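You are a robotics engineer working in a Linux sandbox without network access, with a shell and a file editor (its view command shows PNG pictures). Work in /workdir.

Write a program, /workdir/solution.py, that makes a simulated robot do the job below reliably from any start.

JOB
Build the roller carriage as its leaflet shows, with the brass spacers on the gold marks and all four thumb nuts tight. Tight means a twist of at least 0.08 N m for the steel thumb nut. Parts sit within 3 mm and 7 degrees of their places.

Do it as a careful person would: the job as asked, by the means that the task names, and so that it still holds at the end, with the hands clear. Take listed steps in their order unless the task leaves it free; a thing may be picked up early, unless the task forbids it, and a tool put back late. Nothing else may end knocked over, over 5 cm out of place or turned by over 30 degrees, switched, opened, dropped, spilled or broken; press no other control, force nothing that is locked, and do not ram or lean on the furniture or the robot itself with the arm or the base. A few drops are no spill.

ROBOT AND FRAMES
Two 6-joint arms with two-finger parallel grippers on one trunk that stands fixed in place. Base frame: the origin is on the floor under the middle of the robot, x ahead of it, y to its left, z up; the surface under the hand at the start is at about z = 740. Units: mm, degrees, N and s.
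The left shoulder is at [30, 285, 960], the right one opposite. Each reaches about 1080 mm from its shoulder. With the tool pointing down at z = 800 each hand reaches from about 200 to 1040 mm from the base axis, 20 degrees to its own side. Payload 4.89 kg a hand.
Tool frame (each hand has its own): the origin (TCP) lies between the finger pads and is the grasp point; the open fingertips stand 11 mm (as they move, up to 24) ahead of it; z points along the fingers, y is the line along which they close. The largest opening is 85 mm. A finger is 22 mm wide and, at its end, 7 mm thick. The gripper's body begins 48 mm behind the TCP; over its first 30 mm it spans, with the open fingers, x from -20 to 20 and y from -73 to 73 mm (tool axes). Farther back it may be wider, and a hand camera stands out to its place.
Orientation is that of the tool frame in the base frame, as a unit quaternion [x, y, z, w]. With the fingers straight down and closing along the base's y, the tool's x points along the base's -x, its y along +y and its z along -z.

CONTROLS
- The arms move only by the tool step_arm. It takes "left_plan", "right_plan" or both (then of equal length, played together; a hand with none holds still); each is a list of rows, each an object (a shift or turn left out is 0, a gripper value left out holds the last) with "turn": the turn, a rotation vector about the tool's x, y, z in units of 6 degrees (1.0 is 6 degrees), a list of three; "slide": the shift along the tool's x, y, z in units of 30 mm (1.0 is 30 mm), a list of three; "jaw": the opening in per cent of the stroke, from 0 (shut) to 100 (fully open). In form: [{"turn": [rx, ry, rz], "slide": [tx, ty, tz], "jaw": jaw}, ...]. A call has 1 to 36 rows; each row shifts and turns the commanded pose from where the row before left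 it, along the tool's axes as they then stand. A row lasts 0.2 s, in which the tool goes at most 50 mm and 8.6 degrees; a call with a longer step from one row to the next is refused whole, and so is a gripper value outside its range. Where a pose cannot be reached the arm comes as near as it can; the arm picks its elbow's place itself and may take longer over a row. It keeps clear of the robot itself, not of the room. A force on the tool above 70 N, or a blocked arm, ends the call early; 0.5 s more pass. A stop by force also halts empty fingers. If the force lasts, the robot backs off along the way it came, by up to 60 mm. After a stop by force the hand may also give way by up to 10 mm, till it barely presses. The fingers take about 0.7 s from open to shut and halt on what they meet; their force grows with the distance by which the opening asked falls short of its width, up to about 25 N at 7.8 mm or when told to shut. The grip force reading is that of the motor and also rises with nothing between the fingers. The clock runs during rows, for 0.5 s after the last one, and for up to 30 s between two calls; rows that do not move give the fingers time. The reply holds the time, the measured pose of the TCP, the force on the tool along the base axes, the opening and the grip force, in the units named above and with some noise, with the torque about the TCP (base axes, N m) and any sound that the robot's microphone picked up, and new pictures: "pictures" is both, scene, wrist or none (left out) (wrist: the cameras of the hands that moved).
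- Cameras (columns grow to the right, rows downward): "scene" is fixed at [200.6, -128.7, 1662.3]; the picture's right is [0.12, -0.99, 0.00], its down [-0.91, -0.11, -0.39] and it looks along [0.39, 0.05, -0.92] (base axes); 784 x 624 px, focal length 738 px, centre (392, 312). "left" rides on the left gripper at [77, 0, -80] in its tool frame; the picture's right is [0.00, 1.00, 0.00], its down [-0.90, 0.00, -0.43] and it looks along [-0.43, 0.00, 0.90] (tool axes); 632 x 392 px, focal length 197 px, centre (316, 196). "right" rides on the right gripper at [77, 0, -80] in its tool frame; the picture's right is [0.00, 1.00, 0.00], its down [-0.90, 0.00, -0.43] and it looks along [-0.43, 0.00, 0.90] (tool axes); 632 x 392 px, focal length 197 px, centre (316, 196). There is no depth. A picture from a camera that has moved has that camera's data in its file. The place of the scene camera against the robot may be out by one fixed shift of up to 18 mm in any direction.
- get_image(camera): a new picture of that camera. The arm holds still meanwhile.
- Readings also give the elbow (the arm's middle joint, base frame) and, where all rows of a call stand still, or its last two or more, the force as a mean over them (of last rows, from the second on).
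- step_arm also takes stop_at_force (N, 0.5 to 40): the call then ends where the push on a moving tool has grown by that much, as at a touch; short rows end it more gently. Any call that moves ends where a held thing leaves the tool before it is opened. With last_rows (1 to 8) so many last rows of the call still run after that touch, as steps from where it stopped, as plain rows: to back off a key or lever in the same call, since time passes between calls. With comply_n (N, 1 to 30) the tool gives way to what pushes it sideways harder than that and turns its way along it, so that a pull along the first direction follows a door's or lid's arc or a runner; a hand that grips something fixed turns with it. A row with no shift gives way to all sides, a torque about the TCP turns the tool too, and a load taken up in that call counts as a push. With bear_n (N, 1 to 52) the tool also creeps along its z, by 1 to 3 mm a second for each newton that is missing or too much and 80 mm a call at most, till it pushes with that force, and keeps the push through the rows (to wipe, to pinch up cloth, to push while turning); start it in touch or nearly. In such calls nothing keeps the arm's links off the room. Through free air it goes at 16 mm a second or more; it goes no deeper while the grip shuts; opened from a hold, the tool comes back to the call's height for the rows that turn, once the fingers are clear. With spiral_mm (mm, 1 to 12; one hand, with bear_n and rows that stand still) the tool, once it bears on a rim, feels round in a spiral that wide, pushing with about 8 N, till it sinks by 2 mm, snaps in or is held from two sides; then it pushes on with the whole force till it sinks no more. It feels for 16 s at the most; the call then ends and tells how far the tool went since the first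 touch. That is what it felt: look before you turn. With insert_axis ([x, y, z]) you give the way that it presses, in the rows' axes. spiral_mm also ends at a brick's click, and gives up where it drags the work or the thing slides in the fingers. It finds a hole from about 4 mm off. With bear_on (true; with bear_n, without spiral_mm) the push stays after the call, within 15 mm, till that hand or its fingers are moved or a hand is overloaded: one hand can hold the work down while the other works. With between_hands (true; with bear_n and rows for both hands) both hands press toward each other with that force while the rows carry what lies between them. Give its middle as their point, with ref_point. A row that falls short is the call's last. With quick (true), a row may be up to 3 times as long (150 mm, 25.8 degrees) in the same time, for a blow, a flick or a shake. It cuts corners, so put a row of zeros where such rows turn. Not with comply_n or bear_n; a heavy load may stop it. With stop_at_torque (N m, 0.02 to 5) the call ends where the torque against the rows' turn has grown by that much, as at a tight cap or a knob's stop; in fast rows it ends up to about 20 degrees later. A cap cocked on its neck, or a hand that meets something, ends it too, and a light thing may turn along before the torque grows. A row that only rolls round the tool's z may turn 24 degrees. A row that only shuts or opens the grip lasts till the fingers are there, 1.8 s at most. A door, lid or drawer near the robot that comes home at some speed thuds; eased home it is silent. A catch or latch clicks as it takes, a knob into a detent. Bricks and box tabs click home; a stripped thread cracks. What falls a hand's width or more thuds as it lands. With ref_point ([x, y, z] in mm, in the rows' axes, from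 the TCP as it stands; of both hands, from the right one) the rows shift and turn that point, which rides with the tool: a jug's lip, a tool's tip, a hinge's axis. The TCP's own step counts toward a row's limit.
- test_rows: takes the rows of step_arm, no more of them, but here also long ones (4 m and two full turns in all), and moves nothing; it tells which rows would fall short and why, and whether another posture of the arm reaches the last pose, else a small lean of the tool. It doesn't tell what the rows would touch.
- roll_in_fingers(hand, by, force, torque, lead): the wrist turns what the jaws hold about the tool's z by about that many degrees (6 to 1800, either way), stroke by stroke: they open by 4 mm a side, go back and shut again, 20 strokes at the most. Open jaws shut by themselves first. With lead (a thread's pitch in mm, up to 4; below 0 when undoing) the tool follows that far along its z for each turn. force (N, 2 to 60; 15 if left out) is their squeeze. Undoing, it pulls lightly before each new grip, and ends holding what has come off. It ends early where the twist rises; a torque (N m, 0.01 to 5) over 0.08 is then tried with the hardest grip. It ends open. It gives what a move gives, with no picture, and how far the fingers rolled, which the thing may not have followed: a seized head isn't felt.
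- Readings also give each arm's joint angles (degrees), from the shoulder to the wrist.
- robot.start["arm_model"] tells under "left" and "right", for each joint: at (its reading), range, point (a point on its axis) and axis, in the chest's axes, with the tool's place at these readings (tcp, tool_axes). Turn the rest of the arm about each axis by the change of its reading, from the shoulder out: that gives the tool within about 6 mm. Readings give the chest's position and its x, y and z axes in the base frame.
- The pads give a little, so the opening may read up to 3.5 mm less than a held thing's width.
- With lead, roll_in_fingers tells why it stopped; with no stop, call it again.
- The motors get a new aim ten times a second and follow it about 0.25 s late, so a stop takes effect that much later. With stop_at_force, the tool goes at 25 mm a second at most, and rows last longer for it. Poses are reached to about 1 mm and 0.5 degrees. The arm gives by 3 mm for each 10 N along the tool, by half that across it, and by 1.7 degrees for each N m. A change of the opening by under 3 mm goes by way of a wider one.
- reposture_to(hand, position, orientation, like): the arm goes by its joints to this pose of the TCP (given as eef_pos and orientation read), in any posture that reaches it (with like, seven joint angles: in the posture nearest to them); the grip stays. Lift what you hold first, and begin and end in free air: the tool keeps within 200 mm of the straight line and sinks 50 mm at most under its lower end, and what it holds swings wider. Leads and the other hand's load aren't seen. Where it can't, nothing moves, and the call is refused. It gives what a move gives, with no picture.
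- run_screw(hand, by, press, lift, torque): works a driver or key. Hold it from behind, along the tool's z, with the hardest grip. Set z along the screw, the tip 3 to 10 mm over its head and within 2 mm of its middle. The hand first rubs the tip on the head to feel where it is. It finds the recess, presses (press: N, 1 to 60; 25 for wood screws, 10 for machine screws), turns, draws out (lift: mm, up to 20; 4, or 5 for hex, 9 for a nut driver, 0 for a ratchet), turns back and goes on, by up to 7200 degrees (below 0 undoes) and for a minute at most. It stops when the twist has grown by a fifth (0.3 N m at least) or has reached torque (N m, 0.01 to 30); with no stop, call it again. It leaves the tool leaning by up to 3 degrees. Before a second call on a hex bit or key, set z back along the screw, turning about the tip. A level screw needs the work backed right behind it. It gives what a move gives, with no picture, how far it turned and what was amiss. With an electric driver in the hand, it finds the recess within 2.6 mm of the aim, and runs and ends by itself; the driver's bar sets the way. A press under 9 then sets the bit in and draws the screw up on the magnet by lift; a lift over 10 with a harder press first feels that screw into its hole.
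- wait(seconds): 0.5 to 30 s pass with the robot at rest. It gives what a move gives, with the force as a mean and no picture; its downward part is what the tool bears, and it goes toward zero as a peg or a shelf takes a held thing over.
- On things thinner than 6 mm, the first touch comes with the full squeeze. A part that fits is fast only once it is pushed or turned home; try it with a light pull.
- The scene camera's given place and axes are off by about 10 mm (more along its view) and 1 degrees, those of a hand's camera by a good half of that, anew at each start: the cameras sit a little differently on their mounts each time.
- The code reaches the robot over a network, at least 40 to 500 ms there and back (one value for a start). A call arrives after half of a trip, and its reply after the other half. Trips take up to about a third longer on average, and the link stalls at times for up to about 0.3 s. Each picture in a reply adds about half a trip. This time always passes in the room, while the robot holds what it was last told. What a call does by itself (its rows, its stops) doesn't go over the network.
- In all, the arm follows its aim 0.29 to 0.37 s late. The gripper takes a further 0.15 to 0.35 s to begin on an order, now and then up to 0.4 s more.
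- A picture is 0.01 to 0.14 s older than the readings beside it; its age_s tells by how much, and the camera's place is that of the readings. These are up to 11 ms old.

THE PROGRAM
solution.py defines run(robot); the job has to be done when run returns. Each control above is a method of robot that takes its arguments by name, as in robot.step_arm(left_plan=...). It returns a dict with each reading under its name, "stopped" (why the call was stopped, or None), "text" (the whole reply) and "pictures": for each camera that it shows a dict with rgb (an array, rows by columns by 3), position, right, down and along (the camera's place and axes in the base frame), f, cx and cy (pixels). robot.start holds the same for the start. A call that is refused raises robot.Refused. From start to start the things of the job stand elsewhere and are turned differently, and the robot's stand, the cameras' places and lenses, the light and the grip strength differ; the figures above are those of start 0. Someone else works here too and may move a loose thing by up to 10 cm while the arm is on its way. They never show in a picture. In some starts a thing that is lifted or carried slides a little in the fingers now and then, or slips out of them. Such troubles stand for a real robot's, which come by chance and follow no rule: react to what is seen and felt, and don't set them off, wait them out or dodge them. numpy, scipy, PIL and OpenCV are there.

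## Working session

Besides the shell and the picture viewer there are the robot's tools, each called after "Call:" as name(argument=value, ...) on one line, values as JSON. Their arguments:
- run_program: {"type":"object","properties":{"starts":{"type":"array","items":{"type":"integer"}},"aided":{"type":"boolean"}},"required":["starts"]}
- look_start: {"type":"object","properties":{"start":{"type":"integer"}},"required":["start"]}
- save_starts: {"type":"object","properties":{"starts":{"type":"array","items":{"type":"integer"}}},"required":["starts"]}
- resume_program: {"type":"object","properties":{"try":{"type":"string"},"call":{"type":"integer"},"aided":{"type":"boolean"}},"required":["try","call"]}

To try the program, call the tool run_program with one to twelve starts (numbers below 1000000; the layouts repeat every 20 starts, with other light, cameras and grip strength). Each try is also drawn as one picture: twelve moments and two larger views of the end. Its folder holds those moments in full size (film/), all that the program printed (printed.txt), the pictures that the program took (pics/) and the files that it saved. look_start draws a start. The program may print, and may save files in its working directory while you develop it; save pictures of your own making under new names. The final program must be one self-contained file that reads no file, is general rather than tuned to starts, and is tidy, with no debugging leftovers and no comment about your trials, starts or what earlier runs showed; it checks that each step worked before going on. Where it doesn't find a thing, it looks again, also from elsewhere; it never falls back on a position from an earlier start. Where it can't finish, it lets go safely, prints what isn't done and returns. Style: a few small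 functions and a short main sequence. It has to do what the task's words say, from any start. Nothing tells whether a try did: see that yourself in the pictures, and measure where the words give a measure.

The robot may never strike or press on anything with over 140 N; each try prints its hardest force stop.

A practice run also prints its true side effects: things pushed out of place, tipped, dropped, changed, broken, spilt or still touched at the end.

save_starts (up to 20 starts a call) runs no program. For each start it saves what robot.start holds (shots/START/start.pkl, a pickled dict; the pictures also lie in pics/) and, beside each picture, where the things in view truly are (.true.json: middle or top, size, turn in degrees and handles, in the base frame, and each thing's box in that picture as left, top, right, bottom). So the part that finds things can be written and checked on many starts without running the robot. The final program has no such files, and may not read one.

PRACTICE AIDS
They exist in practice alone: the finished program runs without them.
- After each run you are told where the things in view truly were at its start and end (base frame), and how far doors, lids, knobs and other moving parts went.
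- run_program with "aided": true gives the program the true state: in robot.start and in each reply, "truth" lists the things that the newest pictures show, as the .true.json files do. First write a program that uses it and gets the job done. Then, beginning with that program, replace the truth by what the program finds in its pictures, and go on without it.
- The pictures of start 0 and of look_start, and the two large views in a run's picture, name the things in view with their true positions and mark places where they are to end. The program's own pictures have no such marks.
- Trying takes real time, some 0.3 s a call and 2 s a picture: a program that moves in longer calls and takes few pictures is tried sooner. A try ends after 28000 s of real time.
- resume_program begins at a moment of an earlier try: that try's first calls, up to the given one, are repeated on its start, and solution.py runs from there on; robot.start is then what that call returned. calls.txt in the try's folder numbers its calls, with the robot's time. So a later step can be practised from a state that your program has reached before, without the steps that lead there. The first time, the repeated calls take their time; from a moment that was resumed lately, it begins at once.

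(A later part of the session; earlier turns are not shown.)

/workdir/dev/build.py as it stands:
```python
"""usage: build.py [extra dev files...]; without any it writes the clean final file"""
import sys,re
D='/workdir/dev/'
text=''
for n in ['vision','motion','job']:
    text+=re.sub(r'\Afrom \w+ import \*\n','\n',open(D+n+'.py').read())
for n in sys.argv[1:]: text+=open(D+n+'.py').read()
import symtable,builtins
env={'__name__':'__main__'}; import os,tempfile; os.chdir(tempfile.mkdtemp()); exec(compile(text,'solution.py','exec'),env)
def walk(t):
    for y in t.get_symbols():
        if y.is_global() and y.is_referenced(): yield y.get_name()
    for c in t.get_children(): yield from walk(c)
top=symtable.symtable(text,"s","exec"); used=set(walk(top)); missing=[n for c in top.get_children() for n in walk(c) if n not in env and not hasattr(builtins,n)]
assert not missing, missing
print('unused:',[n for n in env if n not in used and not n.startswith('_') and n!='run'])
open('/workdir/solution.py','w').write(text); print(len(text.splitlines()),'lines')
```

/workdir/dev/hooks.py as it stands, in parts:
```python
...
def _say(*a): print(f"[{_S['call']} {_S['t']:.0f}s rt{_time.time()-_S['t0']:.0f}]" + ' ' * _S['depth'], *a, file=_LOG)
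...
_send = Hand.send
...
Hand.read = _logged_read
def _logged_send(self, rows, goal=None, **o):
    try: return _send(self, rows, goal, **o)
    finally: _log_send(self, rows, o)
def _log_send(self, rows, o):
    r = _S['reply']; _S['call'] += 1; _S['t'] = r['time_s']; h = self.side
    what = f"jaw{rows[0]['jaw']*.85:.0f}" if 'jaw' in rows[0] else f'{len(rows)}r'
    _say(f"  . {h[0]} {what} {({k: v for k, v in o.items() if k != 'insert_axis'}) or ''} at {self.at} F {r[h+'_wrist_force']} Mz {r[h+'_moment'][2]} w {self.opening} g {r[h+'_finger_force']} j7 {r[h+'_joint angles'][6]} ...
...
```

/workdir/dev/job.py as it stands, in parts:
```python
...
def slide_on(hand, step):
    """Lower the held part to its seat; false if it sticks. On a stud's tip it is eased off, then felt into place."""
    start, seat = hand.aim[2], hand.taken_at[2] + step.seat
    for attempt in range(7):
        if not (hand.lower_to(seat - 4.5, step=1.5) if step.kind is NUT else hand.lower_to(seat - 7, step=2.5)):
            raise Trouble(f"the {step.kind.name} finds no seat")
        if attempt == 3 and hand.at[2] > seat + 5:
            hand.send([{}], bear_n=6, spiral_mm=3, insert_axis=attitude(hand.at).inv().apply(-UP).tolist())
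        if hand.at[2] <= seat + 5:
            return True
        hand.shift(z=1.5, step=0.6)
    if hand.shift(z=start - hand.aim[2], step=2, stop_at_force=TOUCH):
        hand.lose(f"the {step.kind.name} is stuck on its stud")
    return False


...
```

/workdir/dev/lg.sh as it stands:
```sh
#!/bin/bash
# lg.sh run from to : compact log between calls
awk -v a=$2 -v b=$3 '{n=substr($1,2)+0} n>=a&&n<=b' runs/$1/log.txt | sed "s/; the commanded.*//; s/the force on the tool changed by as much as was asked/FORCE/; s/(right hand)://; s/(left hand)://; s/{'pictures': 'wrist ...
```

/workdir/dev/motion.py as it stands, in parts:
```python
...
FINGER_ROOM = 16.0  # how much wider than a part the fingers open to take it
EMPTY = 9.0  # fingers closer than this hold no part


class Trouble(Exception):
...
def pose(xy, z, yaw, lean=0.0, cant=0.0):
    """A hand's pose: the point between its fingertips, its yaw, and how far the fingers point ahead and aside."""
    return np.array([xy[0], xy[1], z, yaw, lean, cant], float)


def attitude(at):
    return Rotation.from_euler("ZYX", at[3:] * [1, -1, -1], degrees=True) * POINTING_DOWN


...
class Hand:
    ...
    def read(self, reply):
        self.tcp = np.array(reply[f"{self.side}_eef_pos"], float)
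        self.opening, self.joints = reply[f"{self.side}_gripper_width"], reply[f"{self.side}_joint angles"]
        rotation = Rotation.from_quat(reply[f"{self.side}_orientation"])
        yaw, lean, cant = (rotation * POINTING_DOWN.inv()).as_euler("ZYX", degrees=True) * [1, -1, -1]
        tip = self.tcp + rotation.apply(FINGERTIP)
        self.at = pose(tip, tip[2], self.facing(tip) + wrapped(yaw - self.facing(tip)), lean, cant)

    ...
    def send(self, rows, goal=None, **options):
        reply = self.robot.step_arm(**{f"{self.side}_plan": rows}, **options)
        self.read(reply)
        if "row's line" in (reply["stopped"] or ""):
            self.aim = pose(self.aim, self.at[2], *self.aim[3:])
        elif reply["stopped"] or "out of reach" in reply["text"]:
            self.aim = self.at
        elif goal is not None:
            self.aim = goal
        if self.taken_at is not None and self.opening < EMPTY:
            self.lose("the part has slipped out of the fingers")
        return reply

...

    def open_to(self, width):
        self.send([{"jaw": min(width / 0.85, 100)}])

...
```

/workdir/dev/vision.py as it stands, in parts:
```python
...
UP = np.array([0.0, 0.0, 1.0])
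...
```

```bash
cd /workdir && ls runs/022_start35; cat runs/022_start35/printed.txt | tail -30; grep -n "('plate" runs/022_start35/log.txt | sed "s/^\([0-9]*\):\(\[[0-9]*\).*\(('plate[^)]*)\).*/\2 \3/" | awk '{k=$3 $4 $5 $6; if(k!=p) print; p=k}' | head -40
```

```text
calls.txt
film
film.png
log.txt
pics
printed.txt
solution.py
views.pkl
Trying again: the round spacer isn't as it was seen before.
Trying again: the round spacer isn't as it was seen before.
Trying again: the round spacer isn't as it was seen before.
Trying again: the round spacer isn't as it was seen before.
Trying again: the round spacer isn't as it was seen before.
Trying again: the round spacer isn't as it was seen before.
Trying again: the round spacer isn't as it was seen before.
Trying again: the round spacer isn't as it was seen before.
Trying again: the part has slipped out of the fingers.
Trying again: the guide roller isn't as it was seen before.
Trying again: the guide roller isn't as it was seen before.
Trying again: the bridge bar isn't as it was seen before.
calls 378 rt 1154
[6 ('plate', [446.0, 59.0, 770.0], -50.0, 0)
[51 ('plate', [447.0, 59.0, 770.0], -50.0, 0)
[56 ('plate', [545.0, -23.0, 770.0], 0.0, 0)
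[59 ('plate', [561.0, -42.0, 770.0], 0.0, 0)
[62 ('plate', [568.0, -56.0, 770.0], -3.0, 0)
[65 ('plate', [572.0, -71.0, 770.0], -6.0, 0)
[68 ('plate', [574.0, -86.0, 770.0], -10.0, 0)
[71 ('plate', [577.0, -100.0, 770.0], -13.0, 0)
[74 ('plate', [580.0, -114.0, 770.0], -16.0, 0)
[77 ('plate', [581.0, -127.0, 770.0], -19.0, 0)
[80 ('plate', [582.0, -132.0, 770.0], -20.0, 0)
[340 ('plate', [582.0, -132.0, 770.0], -19.0, 0)
[357 ('plate', [581.0, -132.0, 770.0], -20.0, 0)
```

```bash
cd /workdir && dev/lg.sh 022_start35 38 82 230
```

```text
[38 69s rt94] . r jaw0 at [670.84 35.13 742.6 39.99 -0.07 -0.15] F [0.2, -0.1, 0.6] Mz -0.01 w 16.0 g 28.8 j7 -13.5 
[38 69s rt94] < pick [ <round spacer [671.53 35.59] yaw 0.0 sup 0.89 gr [0.05 0.16]>] 
[39 71s rt96] . r 4r at [670.01 36.37 816. 39.99 -0.22 -0.08] F [-0.5, 0.2, 0.2] Mz 0.0 w 16.0 g 28.8 j7 -13.3 
[39 71s rt96] T [('space', [671, 37, 819], -113, 0)]
[39 71s rt96] > line_up [ right round spacer@[-34. -40.]]
[40 74s rt101] . r 12r at [391.96 59.22 815.8 129.69 -0.06 0.15] F [-0.1, -1.2, -0.2] Mz -0.01 w 16.0 g 28.7 j7 -87.7 
[40 74s rt101] T [('space', [391, 60, 819], -23, 0)]
[41 74s rt103] . settle [-1.79 -0.19 1.2 -0.13 -0.06 0.15] [-0.29 0.01 -0.2 -0.24 -0.05 0.15]
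[42 76s rt105] . r 1r PIC at [393.56 59.42 814.6 129.59 -0.05 0.15] F [0.3, 0.5, -0.3] Mz 0.01 w 16.0 g 29.5 j7 -87.7 
[42 76s rt105] T [('space', [393, 60, 818], -23, 0)]
[42 76s rt105] < check_plate < [446.27 58.88] yaw 309.8 sup 0.83 gr [-0.]>
[42 76s rt105] < held_part < [393.1 59.9] yaw 0.0 sup 0.55 gr [-0.11 0.05]> 
[43 77s rt107] . r 3r at [394.16 58.92 810.4 129.59 -0.05 0.15] F [-0.5, -0.5, 0.2] Mz -0.02 w 16.0 g 29.0 j7 -87.8 
[43 77s rt107] T [('space', [394, 60, 814], -23, 0)]
[43 77s rt107] > slide_on [right round spacer@[-34. -40.]]
[44 81s rt112] . r 27r {force': 5.0} at [394.32 59.34 783.3 129.59 0.05 0.1 ] F [0.2, -0.5, -0.1] Mz 0.0 w 16.0 g 28.7 j7 -87.8 row 14 FORCE
[44 81s rt112] T [('space', [394, 60, 787], -23, 0)]
[45 82s rt113] . r 3r at [393.86 59.92 784.2 129.59 -0.05 0.15] F [0.3, -0.4, 0.1] Mz 0.0 w 16.0 g 29.1 j7 -87.7 
[45 82s rt113] T [('space', [393, 61, 788], -23, 0)]
[46 84s rt116] . r 16r {force': 5.0} at [394.26 59.52 783.5 129.59 -0.05 0.15] F [0.8, -0.5, -0.6] Mz 0.02 w 16.0 g 28.7 j7 -87.7 row 3 FORCE
[46 84s rt116] T [('space', [394, 60, 787], -23, 0)]
[47 85s rt117] . r 3r at [394.06 59.32 786.6 129.59 -0.05 0.15] F [0.3, 0.4, -0.2] Mz 0.01 w 16.0 g 28.9 j7 -87.8 
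[47 85s rt117] T [('space', [394, 60, 790], -23, 0)]
[48 86s rt119] . r 16r {force': 5.0} at [394.16 59.02 783. 129.59 -0.05 0.15] F [0.9, -0.5, 0.4] Mz 0.01 w 16.0 g 28.7 j7 -87.8 row 4 FORCE
[48 86s rt119] T [('space', [394, 60, 786], -23, 0)]
[49 88s rt121] . r 3r at [393.56 59.32 785.2 129.59 -0.05 0.15] F [0.3, 0.1, 0.3] Mz -0.02 w 16.0 g 28.8 j7 -87.7 
[49 88s rt121] T [('space', [393, 60, 789], -23, 0)]
[50 89s rt124] . r 16r {force': 5.0} at [394.36 59.12 783. 129.59 -0.05 0.15] F [0.1, -0.7, 0.5] Mz -0.02 w 16.0 g 28.8 j7 -87.8 row 3 FORCE
[50 89s rt124] T [('space', [394, 60, 787], -23, 0)]
[51 109s rt162] . r 1r {'bear_n': 6, 'spiral_mm': 3} at [394.5 58.11 749.9 129.33 0.2 0.16] F [2, 3.2, 3.9] Mz 0.01 w 16.0 g 29.0 j7 -87.6 the right tool went since the first touch: [0.3, -1.2, -2.2]
[51 109s rt162] T [('space', [394, 58, 756], -27, 0)]
[51 109s rt162] < slide_on True 
[52 111s rt165] . r jaw26 at [394.54 58.19 749.9 129.33 0.1 0.21] F [0.3, -0.1, 0.3] Mz 0.03 w 25.8 g 0.0 j7 -87.6 
[53 112s rt167] . r 3r at [392.58 54.86 777.8 129.84 -0.05 -0.1 ] F [-0.4, -0.1, 0] Mz 0.02 w 25.8 g 0.0 j7 -88.2 
[53 112s rt167] > mount [ round spacer@[-34. 40.]]
[53 112s rt167] > locate [ round spacer]
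[53 112s rt167] < locate <round spacer [580.35 -77.12] yaw -0.0 sup 0.82 gr [0.15 0.11]> 
[54 113s rt168] . r jaw32 at [392.58 54.96 777.6 129.84 -0.05 -0.1 ] F [0.1, 0.1, -0.1] Mz -0.02 w 32.1 g 0.0 j7 -88.2 
[54 113s rt168] > pick [ right <round spacer [580.35 -77.12] yaw -0.0 sup 0.82 gr [0.15 0.11]>]
[55 117s rt174] . r 14r at [579.96 -77.26 775.4 30.02 0.09 -0.33] F [-2.3, 2.1, 1.1] Mz 0.04 w 32.5 g 0.9 j7 -9.2 
[56 118s rt178] . r 1r PIC at [579.96 -77.26 775.4 30.02 0.09 -0.33] F [-1.8, 2.7, 1.3] Mz 0.0 w 32.5 g 1.6 j7 -9.2 
[56 118s rt178] T [('space', [597, -94, 746], -10, 0)]
[56 118s rt180] ! look_at Trouble("the round spacer isn't as it was seen before")
[56 118s rt180] ! pick Trouble("the round spacer isn't as it was seen before")
[56 118s rt180] ! mount Trouble("the round spacer isn't as it was seen before")
[56 118s rt180] > mount [ round spacer@[-34. 40.]]
[56 118s rt180] > locate [ round spacer]
[56 118s rt180] < locate <round spacer [597.14 -93.73] yaw -0.0 sup 0.63 gr [0.39 0.21]> 
[57 120s rt184] . r jaw32 at [579.96 -77.26 775.4 30.02 0.09 -0.33] F [-2.3, 1.8, 0.3] Mz 0.01 w 32.5 g 1.7 j7 -9.2 
[57 120s rt184] > pick [ right <round spacer [597.14 -93.73] yaw -0.0 sup 0.63 gr [0.39 0.21]>]
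[58 121s rt186] . r 1r at [596.96 -94.46 776.4 30.27 0.09 -0.33] F [-1.1, -0.1, 0.1] Mz 0.0 w 32.2 g 0.8 j7 -11.4 
[59 122s rt189] . r 1r PIC at [596.92 -94.39 776.4 30.27 0.17 -0.19] F [0, 2.4, 0.4] Mz 0.02 w 32.2 g 0.2 j7 -11.4 
[59 122s rt189] T [('space', [602, -111, 746], -49, 0)]
[59 122s rt191] ! look_at Trouble("the round spacer isn't as it was seen before")
[59 122s rt191] ! pick Trouble("the round spacer isn't as it was seen before")
[59 122s rt191] ! mount Trouble("the round spacer isn't as it was seen before")
[59 122s rt191] > mount [ round spacer@[-34. 40.]]
[59 122s rt191] > locate [ round spacer]
[59 122s rt191] < locate <round spacer [ 601.26 -111.4 ] yaw 0.0 sup 0.86 gr [-0.01 0.1 ]> 
[60 125s rt195] . r jaw32 at [596.82 -94.39 776.4 30.27 0.17 -0.19] F [0, 0.8, 0.2] Mz -0.03 w 32.2 g 0.5 j7 -11.4 
[60 125s rt195] > pick [ right <round spacer [ 601.26 -111.4 ] yaw 0.0 sup 0.86 gr [-0.01 0.1 ]>]
[61 126s rt198] . r 1r at [ 601.3 -111.1 776.2 30.27 0.23 -0.41] F [-1.3, 3.5, -0.6] Mz 0.01 w 32.3 g 1.8 j7 -13.1 
[62 126s rt200] . r 1r PIC at [ 601.2 -111.1 776.2 30.27 0.23 -0.41] F [-1.2, 3.7, 0.4] Mz -0.02 w 32.3 g 2.2 j7 -13.1 
[62 126s rt200] T [('space', [602, -127, 746], -48, 0)]
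[62 126s rt202] ! look_at Trouble("the round spacer isn't as it was seen before")
[62 126s rt202] ! pick Trouble("the round spacer isn't as it was seen before")
[62 126s rt202] ! mount Trouble("the round spacer isn't as it was seen before")
[62 126s rt202] > mount [ round spacer@[-34. 40.]]
[62 126s rt202] > locate [ round spacer]
[62 126s rt202] < locate <round spacer [ 601.56 -127.58] yaw 0.0 sup 0.85 gr [0. 0.1]> 
[63 129s rt207] . r jaw32 at [ 601.2 -111.1 776.2 30.27 0.23 -0.41] F [-0.5, 4, 0.6] Mz 0.0 w 32.3 g 1.8 j7 -13.1 
[63 129s rt207] > pick [ right <round spacer [ 601.56 -127.58] yaw 0.0 sup 0.85 gr [0. 0.1]>]
[64 130s rt209] . r 1r at [ 602.04 -128.09 776.8 30.27 0.34 -0.38] F [-0.4, 5.2, 0.8] Mz 0.02 w 32.3 g 2.1 j7 -14.7 
[65 131s rt212] . r 1r PIC at [ 601.91 -128.35 776.8 30.16 0.2 -0.3 ] F [0, 3, -0.1] Mz -0.01 w 32.3 g 1.2 j7 -14.7 
[65 131s rt212] T [('space', [601, -144, 746], -51, 0)]
[65 131s rt213] ! look_at Trouble("the round spacer isn't as it was seen before")
[65 131s rt213] ! pick Trouble("the round spacer isn't as it was seen before")
[65 131s rt213] ! mount Trouble("the round spacer isn't as it was seen before")
[65 131s rt213] > mount [ round spacer@[-34. 40.]]
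[65 131s rt213] > locate [ round spacer]
[65 131s rt213] < locate <round spacer [ 600.81 -144.58] yaw 0.0 sup 0.92 gr [0.06 0.13]> 
[66 133s rt218] . r jaw32 at [ 601.91 -128.35 776.8 30.16 0.2 -0.3 ] F [-1, 3.4, 0.4] Mz 0.0 w 32.3 g 1.6 j7 -14.7 
[66 133s rt218] > pick [ right <round spacer [ 600.81 -144.58] yaw 0.0 sup 0.92 gr [0.06 0.13]>]
[67 134s rt221] . r 1r at [ 600.64 -145.09 776. 30.27 0.34 -0.38] F [-0.5, 5.1, 0.9] Mz -0.03 w 32.3 g 2.4 j7 -16.2 
[68 135s rt224] . r 1r PIC at [ 600.66 -145.14 776. 30.27 0.31 -0.27] F [0.4, 3, 0.1] Mz -0.06 w 32.3 g 2.2 j7 -16.2 
[68 135s rt224] T [('space', [598, -161, 746], -55, 0)]
[68 135s rt226] ! look_at Trouble("the round spacer isn't as it was seen before")
[68 135s rt226] ! pick Trouble("the round spacer isn't as it was seen before")
[68 135s rt226] ! mount Trouble("the round spacer isn't as it was seen before")
[68 135s rt226] > mount [ round spacer@[-34. 40.]]
[68 135s rt226] > locate [ round spacer]
[68 135s rt226] < locate <round spacer [ 598.29 -160.97] yaw 0.0 sup 0.90 gr [0.01 0.13]> 
[69 138s rt230] . r jaw32 at [ 600.66 -145.24 776. 30.27 0.31 -0.27] F [-0.1, 4.3, 0] Mz -0.03 w 32.3 g 1.9 j7 -16.2 
[69 138s rt230] > pick [ right <round spacer [ 598.29 -160.97] yaw 0.0 sup 0.90 gr [0.01 0.13]>]
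[70 139s rt233] . r 1r at [ 599.21 -161.65 777.1 30.27 0.2 -0.3 ] F [-1.1, 2.6, -1.1] Mz 0.0 w 32.3 g 1.6 j7 -17.7 
[71 140s rt236] . r 1r PIC at [ 599.26 -161.76 777.2 30.27 0.09 -0.33] F [-1.3, 3.1, -1.2] Mz 0.06 w 32.3 g 1.6 j7 -17.7 
[71 140s rt236] T [('space', [596, -176, 746], -58, 0)]
[71 140s rt238] ! look_at Trouble("the round spacer isn't as it was seen before")
[71 140s rt238] ! pick Trouble("the round spacer isn't as it was seen before")
[71 140s rt238] ! mount Trouble("the round spacer isn't as it was seen before")
[71 140s rt238] > mount [ round spacer@[-34. 40.]]
[71 140s rt238] > locate [ round spacer]
[71 140s rt238] < locate <round spacer [ 595.64 -176.21] yaw 0.0 sup 0.89 gr [0.04 0.1 ]> 
[72 142s rt245] . r jaw32 at [ 599.26 -161.76 777.2 30.27 0.09 -0.33] F [-2.1, 2.3, -0.2] Mz 0.07 w 32.3 g 1.9 j7 -17.7 
[72 142s rt245] > pick [ right <round spacer [ 595.64 -176.21] yaw 0.0 sup 0.89 gr [0.04 0.1 ]>]
[73 143s rt249] . r 2r at [ 596.57 -177.16 777.8 20.17 0.06 -0.34] F [0.3, 3.9, -0.3] Mz 0.01 w 32.3 g 2.6 j7 -9.1 
[74 144s rt252] . r 1r PIC at [ 596.57 -177.16 777.8 20.17 0.06 -0.34] F [-1.1, 3.8, 0.6] Mz 0.01 w 32.3 g 2.6 j7 -9.1 
[74 144s rt252] T [('space', [594, -191, 746], -61, 0)]
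[74 144s rt254] ! look_at Trouble("the round spacer isn't as it was seen before")
[74 144s rt254] ! pick Trouble("the round spacer isn't as it was seen before")
[74 144s rt254] ! mount Trouble("the round spacer isn't as it was seen before")
[74 144s rt254] > mount [ round spacer@[-34. 40.]]
[74 144s rt254] > locate [ round spacer]
[74 144s rt254] < locate <round spacer [ 593.24 -190.79] yaw -0.0 sup 0.83 gr [0.09 0.05]> 
[75 147s rt259] . r jaw32 at [ 596.57 -177.26 777.8 20.17 0.06 -0.34] F [-1.6, 3.9, 1.6] Mz 0.04 w 32.3 g 2.7 j7 -9.1 
[75 147s rt259] > pick [ right <round spacer [ 593.24 -190.79] yaw -0.0 sup 0.83 gr [0.09 0.05]>]
[76 148s rt261] . r 1r at [ 593.97 -191.01 777.1 20.15 0.08 -0.45] F [-0.8, 4.1, 0.5] Mz 0.06 w 32.3 g 1.7 j7 -10.4 
[77 149s rt264] . r 1r PIC at [ 593.97 -191.06 777.1 20.15 0.06 -0.34] F [1.2, 3.9, -0.3] Mz 0.05 w 32.3 g 2.6 j7 -10.4 
[77 149s rt264] T [('space', [590, -204, 746], -64, 0)]
[77 149s rt265] ! look_at Trouble("the round spacer isn't as it was seen before")
[77 149s rt265] ! pick Trouble("the round spacer isn't as it was seen before")
[77 149s rt265] ! mount Trouble("the round spacer isn't as it was seen before")
[77 149s rt265] > mount [ round spacer@[-34. 40.]]
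[77 149s rt265] > locate [ round spacer]
[77 149s rt265] < locate <round spacer [ 589.48 -203.8 ] yaw 0.0 sup 0.88 gr [0.01 0.12]> 
[78 151s rt270] . r jaw32 at [ 593.97 -191.06 777.1 20.15 0.06 -0.34] F [0.1, 3.5, 1.2] Mz -0.02 w 32.3 g 1.7 j7 -10.4 
[78 151s rt270] > pick [ right <round spacer [ 589.48 -203.8 ] yaw 0.0 sup 0.88 gr [0.01 0.12]>]
[79 152s rt272] . r 1r at [ 590.24 -206.51 776.5 20.15 -0.07 -0.25] F [-0.4, -0.2, 0.2] Mz 0.0 w 31.9 g 0.1 j7 -11.8 
[80 153s rt275] . r 1r PIC at [ 590.44 -206.16 776.8 20.15 -0.09 -0.13] F [0, 0.3, -0.2] Mz 0.0 w 31.9 g 0.0 j7 -11.8 
[80 153s rt275] T [('space', [588, -209, 746], -65, 0)]
[80 153s rt276] < look_at [ <round spacer [ 588. -208.84] yaw 0.0 sup 0.86 gr [0.23 0.12]>] 
[80 153s rt276] < grip_pose [70. -2.] 
[81 157s rt279] . r 7r at [ 587.13 -213.19 776.5 70.05 -0.03 -0.16] F [-0.5, 0.2, -0.2] Mz 0.0 w 31.9 g 0.0 j7 -62.4 
[82 158s rt281] . r 4r at [ 587.17 -214.06 739. 69.89 0.07 -0.09] F [-1.2, -1.8, 11.2] Mz -0.01 w 32.2 g 0.7 j7 -62.3 
```

```bash
cd /workdir && grep -h "spiral_mm" runs/0*/log.txt | sed 's/  */ /g' | cut -c1-260 | tail -20; grep -c "spiral_mm" runs/0[12]*/log.txt | grep -v ":0"; cat dev/t13.py; python3 dev/t13.py 022; python3 dev/t13.py 021
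```

```text
[149 306s rt462] . r 1r {'bear_n': 6, 'spiral_mm': 3} at [590.67 -73.34 806. 19.45 0.28 -0.3 ] F [-0.6, -0.4, 0.5] Mz -0.02 w 15.7 g 36.4 j7 1.3 row 1 (right hand): it sank and bears again, or is held from two sides; the commanded pose is now t the right tool 
[188 386s rt579] . r 1r {'bear_n': 6, 'spiral_mm': 3} at [589.52 -61. 806.2 28.49 0.17 -0.19] F [-0.7, -0.7, 1.3] Mz 0.0 w 15.7 g 35.9 j7 -6.6 row 1 (right hand): it sank and bears again, or is held from two sides; the commanded pose is now t the right tool we
[208 426s rt641] . r 1r {'bear_n': 6, 'spiral_mm': 3} at [591.61 -49.68 805.7 39.01 0.01 -0.36] F [0.6, -1.5, 1.0] Mz -0.03 w 15.7 g 35.8 j7 -16.2 row 1 (right hand): it sank and bears again, or is held from two sides; the commanded pose is now t the right too
[247 504s rt747] . r 1r {'bear_n': 6, 'spiral_mm': 3} at [590.54 -40.47 805.1 53.23 0.15 -0.31] F [0.0, -0.6, 1.3] Mz 0.01 w 15.6 g 35.9 j7 -29.6 row 1 (right hand): it sank and bears again, or is held from two sides; the commanded pose is now t the right tool
[267 550s rt831] . r 1r {'bear_n': 6, 'spiral_mm': 3} at [585.18 -33.54 809.9 61.08 0.55 0.19] F [1.3, 1.5, 7.0] Mz -0.07 w 15.6 g 36.2 j7 -36.7 the right tool went since the first touch: [0.9, -2.7, -0.6]
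[349 753s rt1094] . r 1r {'bear_n': 6, 'spiral_mm': 3} at [576.33 -36.51 775. 61.5 -0.53 -0.45] F [0.3, 0.0, 1.3] Mz -0.04 w 15.7 g 35.2 j7 -36.9 row 1 (right hand): it sank and bears again, or is held from two sides; the commanded pose is now t the right tool
[369 793s rt1153] . r 1r {'bear_n': 6, 'spiral_mm': 3} at [579.77 -24.59 783.3 46.67 0.8 0.47] F [0.0, -0.7, -0.1] Mz 0.02 w 15.7 g 35.9 j7 -21.2 row 1 (right hand): it sank and bears again, or is held from two sides; the commanded pose is now t the right tool
[408 872s rt1270] . r 1r {'bear_n': 6, 'spiral_mm': 3} at [580.99 -25.59 783.1 44.67 0.36 0.64] F [-0.1, -0.1, 0.8] Mz -0.02 w 15.7 g 35.6 j7 -19.2 row 1 (right hand): it sank and bears again, or is held from two sides; the commanded pose is now t the right to
[428 914s rt1349] . r 1r {'bear_n': 6, 'spiral_mm': 3} at [581.26 -26.32 782.8 42.09 0.44 0.78] F [-0.3, -1.3, 0.9] Mz -0.03 w 15.7 g 35.5 j7 -16.6 row 1 (right hand): it sank and bears again, or is held from two sides; the commanded pose is now t the right to
[493 1056s rt1548] . r 1r {'bear_n': 6, 'spiral_mm': 3} at [582.6 -40.41 782.2 24.96 0.42 0.21] F [0.4, 0.8, 0.3] Mz -0.01 w 15.5 g 35.6 j7 -0.8 row 1 (right hand): it sank and bears again, or is held from two sides; the commanded pose is now t the right tool 
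[513 1092s rt1616] . r 1r {'bear_n': 6, 'spiral_mm': 3} at [582.13 -41.37 781.3 23.9 0.13 0.5 ] F [0.1, 0.1, 1.1] Mz 0.03 w 15.5 g 35.7 j7 0.2 row 1 (right hand): it sank and bears again, or is held from two sides; the commanded pose is now t the right tool we
[552 1170s rt1742] . r 1r {'bear_n': 6, 'spiral_mm': 3} at [580.13 -43.78 782.6 12.17 0.16 0.71] F [-1.0, 0.4, 1.4] Mz -0.02 w 15.8 g 35.5 j7 11.9 row 1 (right hand): it sank and bears again, or is held from two sides; the commanded pose is now t the right too
[572 1210s rt1817] . r 1r {'bear_n': 6, 'spiral_mm': 3} at [578.47 -46.58 782.2 9.64 0.06 0.7 ] F [0.6, 0.3, 0.8] Mz 0.01 w 15.8 g 35.9 j7 14.4 row 1 (right hand): it sank and bears again, or is held from two sides; the commanded pose is now t the right tool w
[55 109s rt143] . r 1r {'bear_n': 6, 'spiral_mm': 3} at [550.77 -35.66 751.3 68.4 0.06 -0.09] F [0.5, -0.5, -0.1] Mz -0.01 w 15.3 g 34.6 j7 -42.8 row 1 (right hand): it sank and bears again, or is held from two sides; the commanded pose is now t the right tool
[114 231s rt352] . r 1r {'bear_n': 6, 'spiral_mm': 3} at [676.04 24.81 785.1 54.26 -0.1 0.2 ] F [0.5, -0.1, 1.2] Mz -0.02 w 17.1 g 34.8 j7 -28.4 row 1 (right hand): it sank and bears again, or is held from two sides; the commanded pose is now t the right tool 
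[135 266s rt418] . r 1r {'bear_n': 6, 'spiral_mm': 3} at [676.2 24.99 754.7 54.67 -0.21 0.15] F [-0.5, -1.1, -0.8] Mz -0.06 w 17.1 g 34.7 j7 -28.9 row 1 (right hand): it sank and bears again, or is held from two sides; the commanded pose is now t the right too
[299 561s rt925] . r 1r {'bear_n': 6, 'spiral_mm': 3} at [631.84 -34.7 788.4 -35.38 0.54 0.19] F [1.3, -0.2, 1.5] Mz -0.02 w 19.3 g 34.8 j7 58.4 row 1 (right hand): it sank and bears again, or is held from two sides; the commanded pose is now t the right tool 
[161 312s rt466] . r 1r {'bear_n': 6, 'spiral_mm': 3} at [567.92 93.59 761.9 -46.52 -0.45 -0.18] F [0.2, 0.6, 1.0] Mz -0.01 w 31.3 g 21.0 j7 80.9 row 1 (right hand): it sank and bears again, or is held from two sides; the commanded pose is now t the right tool
[120 272s rt398] . r 1r {'bear_n': 6, 'spiral_mm': 3} at [540.11 -19.02 750.4 187.45 0.69 0.04] F [0.2, -0.7, 1.3] Mz 0.01 w 16.9 g 23.2 j7 -160.0 row 1 (right hand): it sank and bears again, or is held from two sides; the commanded pose is now t the right too
[51 109s rt162] . r 1r {'bear_n': 6, 'spiral_mm': 3} at [394.5 58.11 749.9 129.33 0.2 0.16] F [2.0, 3.2, 3.9] Mz 0.01 w 16.0 g 29.0 j7 -87.6 the right tool went since the first touch: [0.3, -1.2, -2.2]
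runs/010_start6/log.txt:5
runs/010_start8/log.txt:4
runs/012_start11/log.txt:3
runs/012_start8/log.txt:4
runs/016_start7/log.txt:3
runs/017_start19/log.txt:1
runs/019_start0/log.txt:1
runs/020_start5/log.txt:2
runs/021_start20/log.txt:15
runs/021_start32/log.txt:1
runs/022_start27/log.txt:3
runs/022_start28/log.txt:1
runs/022_start30/log.txt:1
runs/022_start35/log.txt:1
import re,glob,numpy as np,ast
# in-hand offsets: truth minus fingertips, at the lift, and before the descent; and insertion effort
for f in sorted(glob.glob('/workdir/runs/%s_*/log.txt' % __import__('sys').argv[1])):
    L=open(f).read().split('\n'); out=[]; eff=[]; at=None; off=[]; inside=False
    for l in L:
        m=re.search(r' at \[([^\]]*)\].* w ([\d.]+)',l)
        if m: at=np.array(m[1].split(),float); w=float(m[2])
        if '> pick' in l: off=[]
        if ' T [' in l and at[2]>805 and w>10:
            for t in ast.literal_eval(l[l.index(' T [')+3:]):
                if abs(t[1][2]-at[2]-5)<9 and 'plate' not in t[0]:
                    d=np.array(t[1])-at[:3]; a=np.radians(at[3]); off.append((round(d[0]*np.cos(a)+d[1]*np.sin(a)),round(d[2]),t[3]))
        if '> slide_on' in l:
            eff.append(''); inside=True
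            if off and (max(abs(o[0]) for o in off)>2 or max(abs(o[1]-4.5) for o in off)>3.6 or max(o[2]%180 for o in off)>1): out.append((l.split()[0][1:],l.split('@')[0].split()[-1],off))
        if '< slide_on' in l or '! slide' in l: inside=False
        if inside and 'stop_at_force' in l: eff[-1]+='.'
        if inside and 'spiral' in l: eff[-1]+='S'
    print(f.split('/')[-2],' '.join(eff)); 
    for o in out: print('    ',str(o).replace(' ',''))
022_start20 .... . . . . . . . .. . . .. . .
     ('284','bar',[(7,4,0),(7,3,0),(7,3,0),(8,4,0)])
     ('360','nut',[(1,6,2),(0,6,1),(1,6,1),(1,6,1)])
022_start27 . .. .. ....S.... ....S . ... . . . . . . ....S .
     ('106','spacer',[(6,2,1),(6,1,1),(7,1,1),(7,2,1),(6,2,1),(7,2,1),(6,1,1),(7,1,1),(6,2,1),(6,1,1)])
     ('127','spacer',[(6,2,1),(6,1,1),(7,1,1),(7,2,1),(6,2,1),(7,2,1),(6,1,1),(7,1,1),(6,2,1),(6,1,1)])
     ('315','nut',[(0,7,2),(1,6,1),(0,7,1),(0,6,1)])
022_start28 . . . . ....S ... . . . .. . . . .
     ('314','nut',[(0,5,2),(0,6,2),(0,6,2),(0,6,2)])
022_start30 . .. .. ....S . .. . . . . . . . .
022_start33 . . . . . . . . . . . . . .
022_start35 ....S . .. . .... . . . . . . . . .
     ('106','spacer',[(4,6,0),(4,6,0),(4,5,0),(4,6,0),(4,6,0),(4,6,0),(4,6,0),(4,6,0),(4,6,0),(2,7,20),(2,7,20),(4,6,0),(4,6,0),(4,6,0),(4,5,0),(4,6,0),(3,5,0),(4,6,0)])
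     ('142','spacer',[(-5,4,0),(-6,4,1),(-5,4,1),(-5,4,0)])
     ('178','roller',[(-5,6,0),(-5,5,0),(-5,5,0),(-5,5,0)])
     ('267','bar',[(5,2,0),(5,2,0),(5,2,0),(5,2,0)])
022_start36 . . .. . . . . . . . . . . .
     ('104','spacer',[(3,3,0),(2,4,1),(1,3,1),(2,3,1)])
     ('284','nut',[(1,5,2),(0,4,2),(0,4,2),(0,4,2)])
022_start38 ... . . .. . . ... . . ... . . . .
021_start20 . ....S... ....S... ....S... ....S... ....S... ....S... ....S... ....S... ....S... ....S... ....S... ....S... ....S... ....S... ....S...
     ('564','spacer',[(1,4,180),(2,4,180),(1,4,180),(1,4,180),(1,4,180),(1,4,180),(2,4,180),(2,4,180),(1,4,180),(2,4,180),(1,4,180),(2,4,179),(1,4,180),(1,4,180),(1,4,180),(1,4,180),(1,4,180),(1,4,180),(1,4,180),(1,4,180),(1,4,180),(1,4,180),(1,4,179),(1,4,180)])
021_start21 . . . . . . . . .. . . . .... .
021_start23 .. . .... . . .. . . . . .. . . .
021_start24 . . . . . .. . . . . . . . .
     ('77','spacer',[(4,5,0),(3,5,0),(4,5,0),(4,4,0)])
021_start26 . . . . . . . . . . . . . .
021_start29 . .. . . . .... . . . .. . . . .
021_start31 ... . . . . . . . . . . . . .
     ('125','spacer',[(6,1,0),(6,1,1),(6,1,1),(6,1,0)])
021_start32 ....S . .. . . . . .. .. . . . . .
```

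```bash
cd /workdir && grep -h "\. settle" runs/02[012]*/log.txt | sed 's/.*settle \[\([^]]*\)\].*/\1/' | awk '{d=sqrt($1*$1+$2*$2+$3*$3); print d}' | sort -n | awk '{a[NR]=$1} END{print NR, a[int(NR/2)], a[int(NR*0.9)], a[int(NR*0.99)], a[NR-3], a[NR-2],a[NR-1], a[NR]}'; grep -h "out of reach" runs/02*/log.txt | wc -l; grep -h "out of reach" runs/0[12]*/log.txt | tail -3 | cut -c1-300
```

```text
284 1.34015 2.51849 3.89774 3.89774 3.97525 4.61539 5.45795
16
[280 795s rt1017]     . r 5r  at [1034.78 -291.92 1031.62   42.76   30.03    0.57] F [-0.4, -0.3, 0.4] Mz 0.03 w 26.9 g 0.1 j7 -44.7  right hand out of reach, approached as far as the arm can: row 1 (row 1: joint 3 at its end (1 is at the shoulder); short by 33.0 mm and 1.0
[282 804s rt1031]     . r 8r  at [ 856.9   -49.19 1032.18    6.42    4.82    0.04] F [-0.4, -0.1, -0.5] Mz -0.02 w 26.9 g 0.0 j7 10.0  right hand out of reach, approached as far as the arm can: row 7 (row 7: joint 3 at its end (1 is at the shoulder); short by 8.0 mm and 1.0 
[644 1643s rt2252]     . r 15r  at [ 863.43 -163.4  1073.71   18.19    1.66   -0.2 ] F [-0.6, 0.2, 0.0] Mz -0.02 w 35.6 g 0.0 j7 -9.8  right hand out of reach, approached as far as the arm can: row 14 (row 14: joint 3 at its end (1 is at the shoulder); short by 9.0 mm and 0.
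```

```bash
cd /workdir && python3 - <<'E'
import re
p='dev/motion.py'; s=open(p).read()
s=s.replace('''        self.read(reply)
        if "row's line" in (reply["stopped"] or ""):
            self.aim = pose(self.aim, self.at[2], *self.aim[3:])
        elif reply["stopped"] or "out of reach" in reply["text"]:
            self.aim = self.at
        elif goal is not None:
            self.aim = goal
''','''        self.read(reply)
        goal = self.aim if goal is None else goal
        if "row's line" in (reply["stopped"] or ""):
            goal = pose(self.aim, self.at[2], *self.aim[3:])
        elif reply["stopped"] or "out of reach" in reply["text"] or np.linalg.norm(goal[:3] - self.at[:3]) > ASTRAY:
            goal = self.at
        self.aim = goal
''')
s=s.replace('''EMPTY = 9.0  # fingers closer than this hold no part
''','''EMPTY = 9.0  # fingers closer than this hold no part
ASTRAY = 10.0  # a hand that ends farther than this from its aim has been given another by the robot
''')
s=s.replace('''    def open_to(self, width):''','''    def feel_in(self):
        """Let the held part feel its way down from the rim that it stands on."""
        self.send([{}], bear_n=6, spiral_mm=3, insert_axis=attitude(self.at).inv().apply(-UP).tolist())
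        self.aim = self.at

    def open_to(self, width):''')
open(p,'w').write(s)
p='dev/job.py'; s=open(p).read()
s=s.replace('''            hand.send([{}], bear_n=6, spiral_mm=3, insert_axis=attitude(hand.at).inv().apply(-UP).tolist())
''','''            hand.feel_in()
''')
open(p,'w').write(s)
p='dev/hooks.py'; s=open(p).read()
s=s.replace('''def _logged_send(self, rows, goal=None, **o):
    try: return _send(self, rows, goal, **o)
    finally: _log_send(self, rows, o)''','''def _logged_send(self, rows, goal=None, **o):
    g = self.aim if goal is None else goal
    try: return _send(self, rows, goal, **o)
    finally:
        _log_send(self, rows, o)
        if not _S['reply']['stopped'] and np.linalg.norm((g - self.at)[:3]) > 6: _say('    ASTRAY', self.at - g)''')
open(p,'w').write(s)
E
python3 dev/build.py hooks
```

```text
unused: []
1161 lines
```

Call:
run_program(starts=[34,35], aided=true)

```text
start 34: the program ran to its end; ended at 906 s after 475 calls; force stops 0; side effects: none; picture: runs/023_start34/film.png
truly, at the start (base frame, mm): black carriage plate middle [567.0, -50.0, 770.0], turned 127.0 degrees; round spacer middle [661.0, 93.0, 746.0], turned -49.0 degrees; white guide roller middle [444.0, 5.0, 746.0], turned 129.0 degrees; round spacer middle [425.0, -138.0, 746.0], turned 153.0 degrees; white guide roller middle [382.0, -114.0, 746.0], turned -132.0 degrees; brass spacer middle [688.0, -145.0, 746.0], turned 134.0 degrees; white guide roller middle [731.0, -251.0, 746.0], turned 143.0 degrees; brass spacer middle [736.0, -31.0, 746.0], turned 0.0 degrees; white guide roller middle [601.0, -174.0, 746.0], turned 96.0 degrees; orange bridge bar middle [580.0, 110.0, 744.0], turned 55.0 degrees; orange bridge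 bar middle [498.0, -235.0, 744.0], turned -125.0 degrees; steel thumb nut middle [514.0, -181.0, 747.0], turned 130.0 degrees; steel thumb nut middle [484.0, -146.0, 747.0], turned -90.0 degrees; steel thumb nut middle [678.0, 11.0, 747.0], turned 109.0 degrees; steel thumb nut middle [766.0, -178.0, 747.0], turned 3.0 degrees; roller carriage leaflet middle [800.0, 150.0, 873.0], turned -48.0 degrees
truly, at the end (base frame, mm): black carriage plate middle [567.0, -50.0, 770.0], turned 127.0 degrees; round spacer middle [619.0, -53.0, 756.0], turned -52.0 degrees; white guide roller middle [515.0, -47.0, 768.0], turned -155.0 degrees; round spacer middle [555.0, -101.0, 756.0], turned 60.0 degrees; white guide roller middle [556.0, -101.0, 768.0], turned 135.0 degrees; brass spacer middle [579.0, 1.0, 756.0], turned 126.0 degrees; white guide roller middle [619.0, -53.0, 768.0], turned -151.0 degrees; brass spacer middle [515.0, -47.0, 756.0], turned 67.0 degrees; white guide roller middle [579.0, 1.0, 768.0], turned 112.0 degrees; orange bridge bar middle [588.0, -77.0, 778.0], turned 127.0 degrees; orange bridge bar middle [547.0, -23.0, 778.0], turned -53.0 degrees; steel thumb nut middle [515.0, -47.0, 790.0], turned -134.0 degrees; steel thumb nut middle [620.0, -53.0, 790.0], turned -84.0 degrees; steel thumb nut middle [579.0, 1.0, 790.0], turned 115.0 degrees; steel thumb nut middle [555.0, -101.0, 790.0], turned -69.0 degrees
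truly, parts that move: flat spares box right front ear turns from 90 (shut) to 0 (open) degrees: -0 at the start, -0 to -0 on the way, -0 at the end; flat spares box inner wall turns from 90 (shut) to 0 (open) degrees: 0 at the start, 0 to 0 on the way, 0 at the end; flat spares box left front ear turns from 90 (shut) to 0 (open) degrees: -0 at the start, -0 to -0 on the way, -0 at the end
calls 475 rt 2129

start 35: the program ran to its end; ended at 1119 s after 547 calls; force stops 0; side effects: none; picture: runs/023_start35/film.png
truly, at the start (base frame, mm): black carriage plate middle [446.0, 59.0, 770.0], turned -50.0 degrees; round spacer middle [672.0, 36.0, 746.0], turned -113.0 degrees; white guide roller middle [588.0, 9.0, 746.0], turned 34.0 degrees; round spacer middle [581.0, -77.0, 746.0], turned 14.0 degrees; white guide roller middle [369.0, 135.0, 746.0], turned -32.0 degrees; brass spacer middle [574.0, 156.0, 746.0], turned -168.0 degrees; white guide roller middle [645.0, -52.0, 746.0], turned 84.0 degrees; brass spacer middle [629.0, -135.0, 746.0], turned -129.0 degrees; white guide roller middle [701.0, -107.0, 746.0], turned -116.0 degrees; orange bridge bar middle [551.0, 286.0, 744.0], turned -83.0 degrees; orange bridge bar middle [841.0, -44.0, 744.0], turned 23.0 degrees; steel thumb nut middle [434.0, 204.0, 747.0], turned 18.0 degrees; steel thumb nut middle [609.0, 54.0, 747.0], turned 45.0 degrees; steel thumb nut middle [700.0, 98.0, 747.0], turned 66.0 degrees; steel thumb nut middle [702.0, -20.0, 747.0], turned 103.0 degrees; roller carriage leaflet middle [818.0, 279.0, 873.0], turned -51.0 degrees
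truly, at the end (base frame, mm): black carriage plate middle [445.0, 59.0, 770.0], turned -50.0 degrees; white guide roller middle [455.0, 110.0, 768.0], turned 36.0 degrees; white guide roller middle [393.0, 59.0, 768.0], turned 38.0 degrees; white guide roller middle [436.0, 7.0, 768.0], turned 3.0 degrees; white guide roller middle [498.0, 58.0, 768.0], turned -107.0 degrees; orange bridge bar middle [424.0, 85.0, 778.0], turned 129.0 degrees; orange bridge bar middle [467.0, 32.0, 778.0], turned -50.0 degrees; steel thumb nut middle [455.0, 111.0, 790.0], turned -3.0 degrees; steel thumb nut middle [498.0, 58.0, 790.0], turned 45.0 degrees; steel thumb nut middle [393.0, 60.0, 790.0], turned 155.0 degrees; steel thumb nut middle [436.0, 7.0, 790.0], turned 23.0 degrees
truly, parts that move: flat spares box inner wall turns from 90 (shut) to 0 (open) degrees: 0 at the start, 0 to 0 on the way, 0 at the end; flat spares box wall top turns from 90 (shut) to 0 (open) degrees: -0 at the start, -0 to -0 on the way, -0 at the end; flat spares box left front ear turns from 90 (shut) to 0 (open) degrees: -0 at the start, -0 to -0 on the way, -0 at the end
Trying again: the part has slipped out of the fingers.
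Putting a fallen bridge bar right.
calls 547 rt 2622
```

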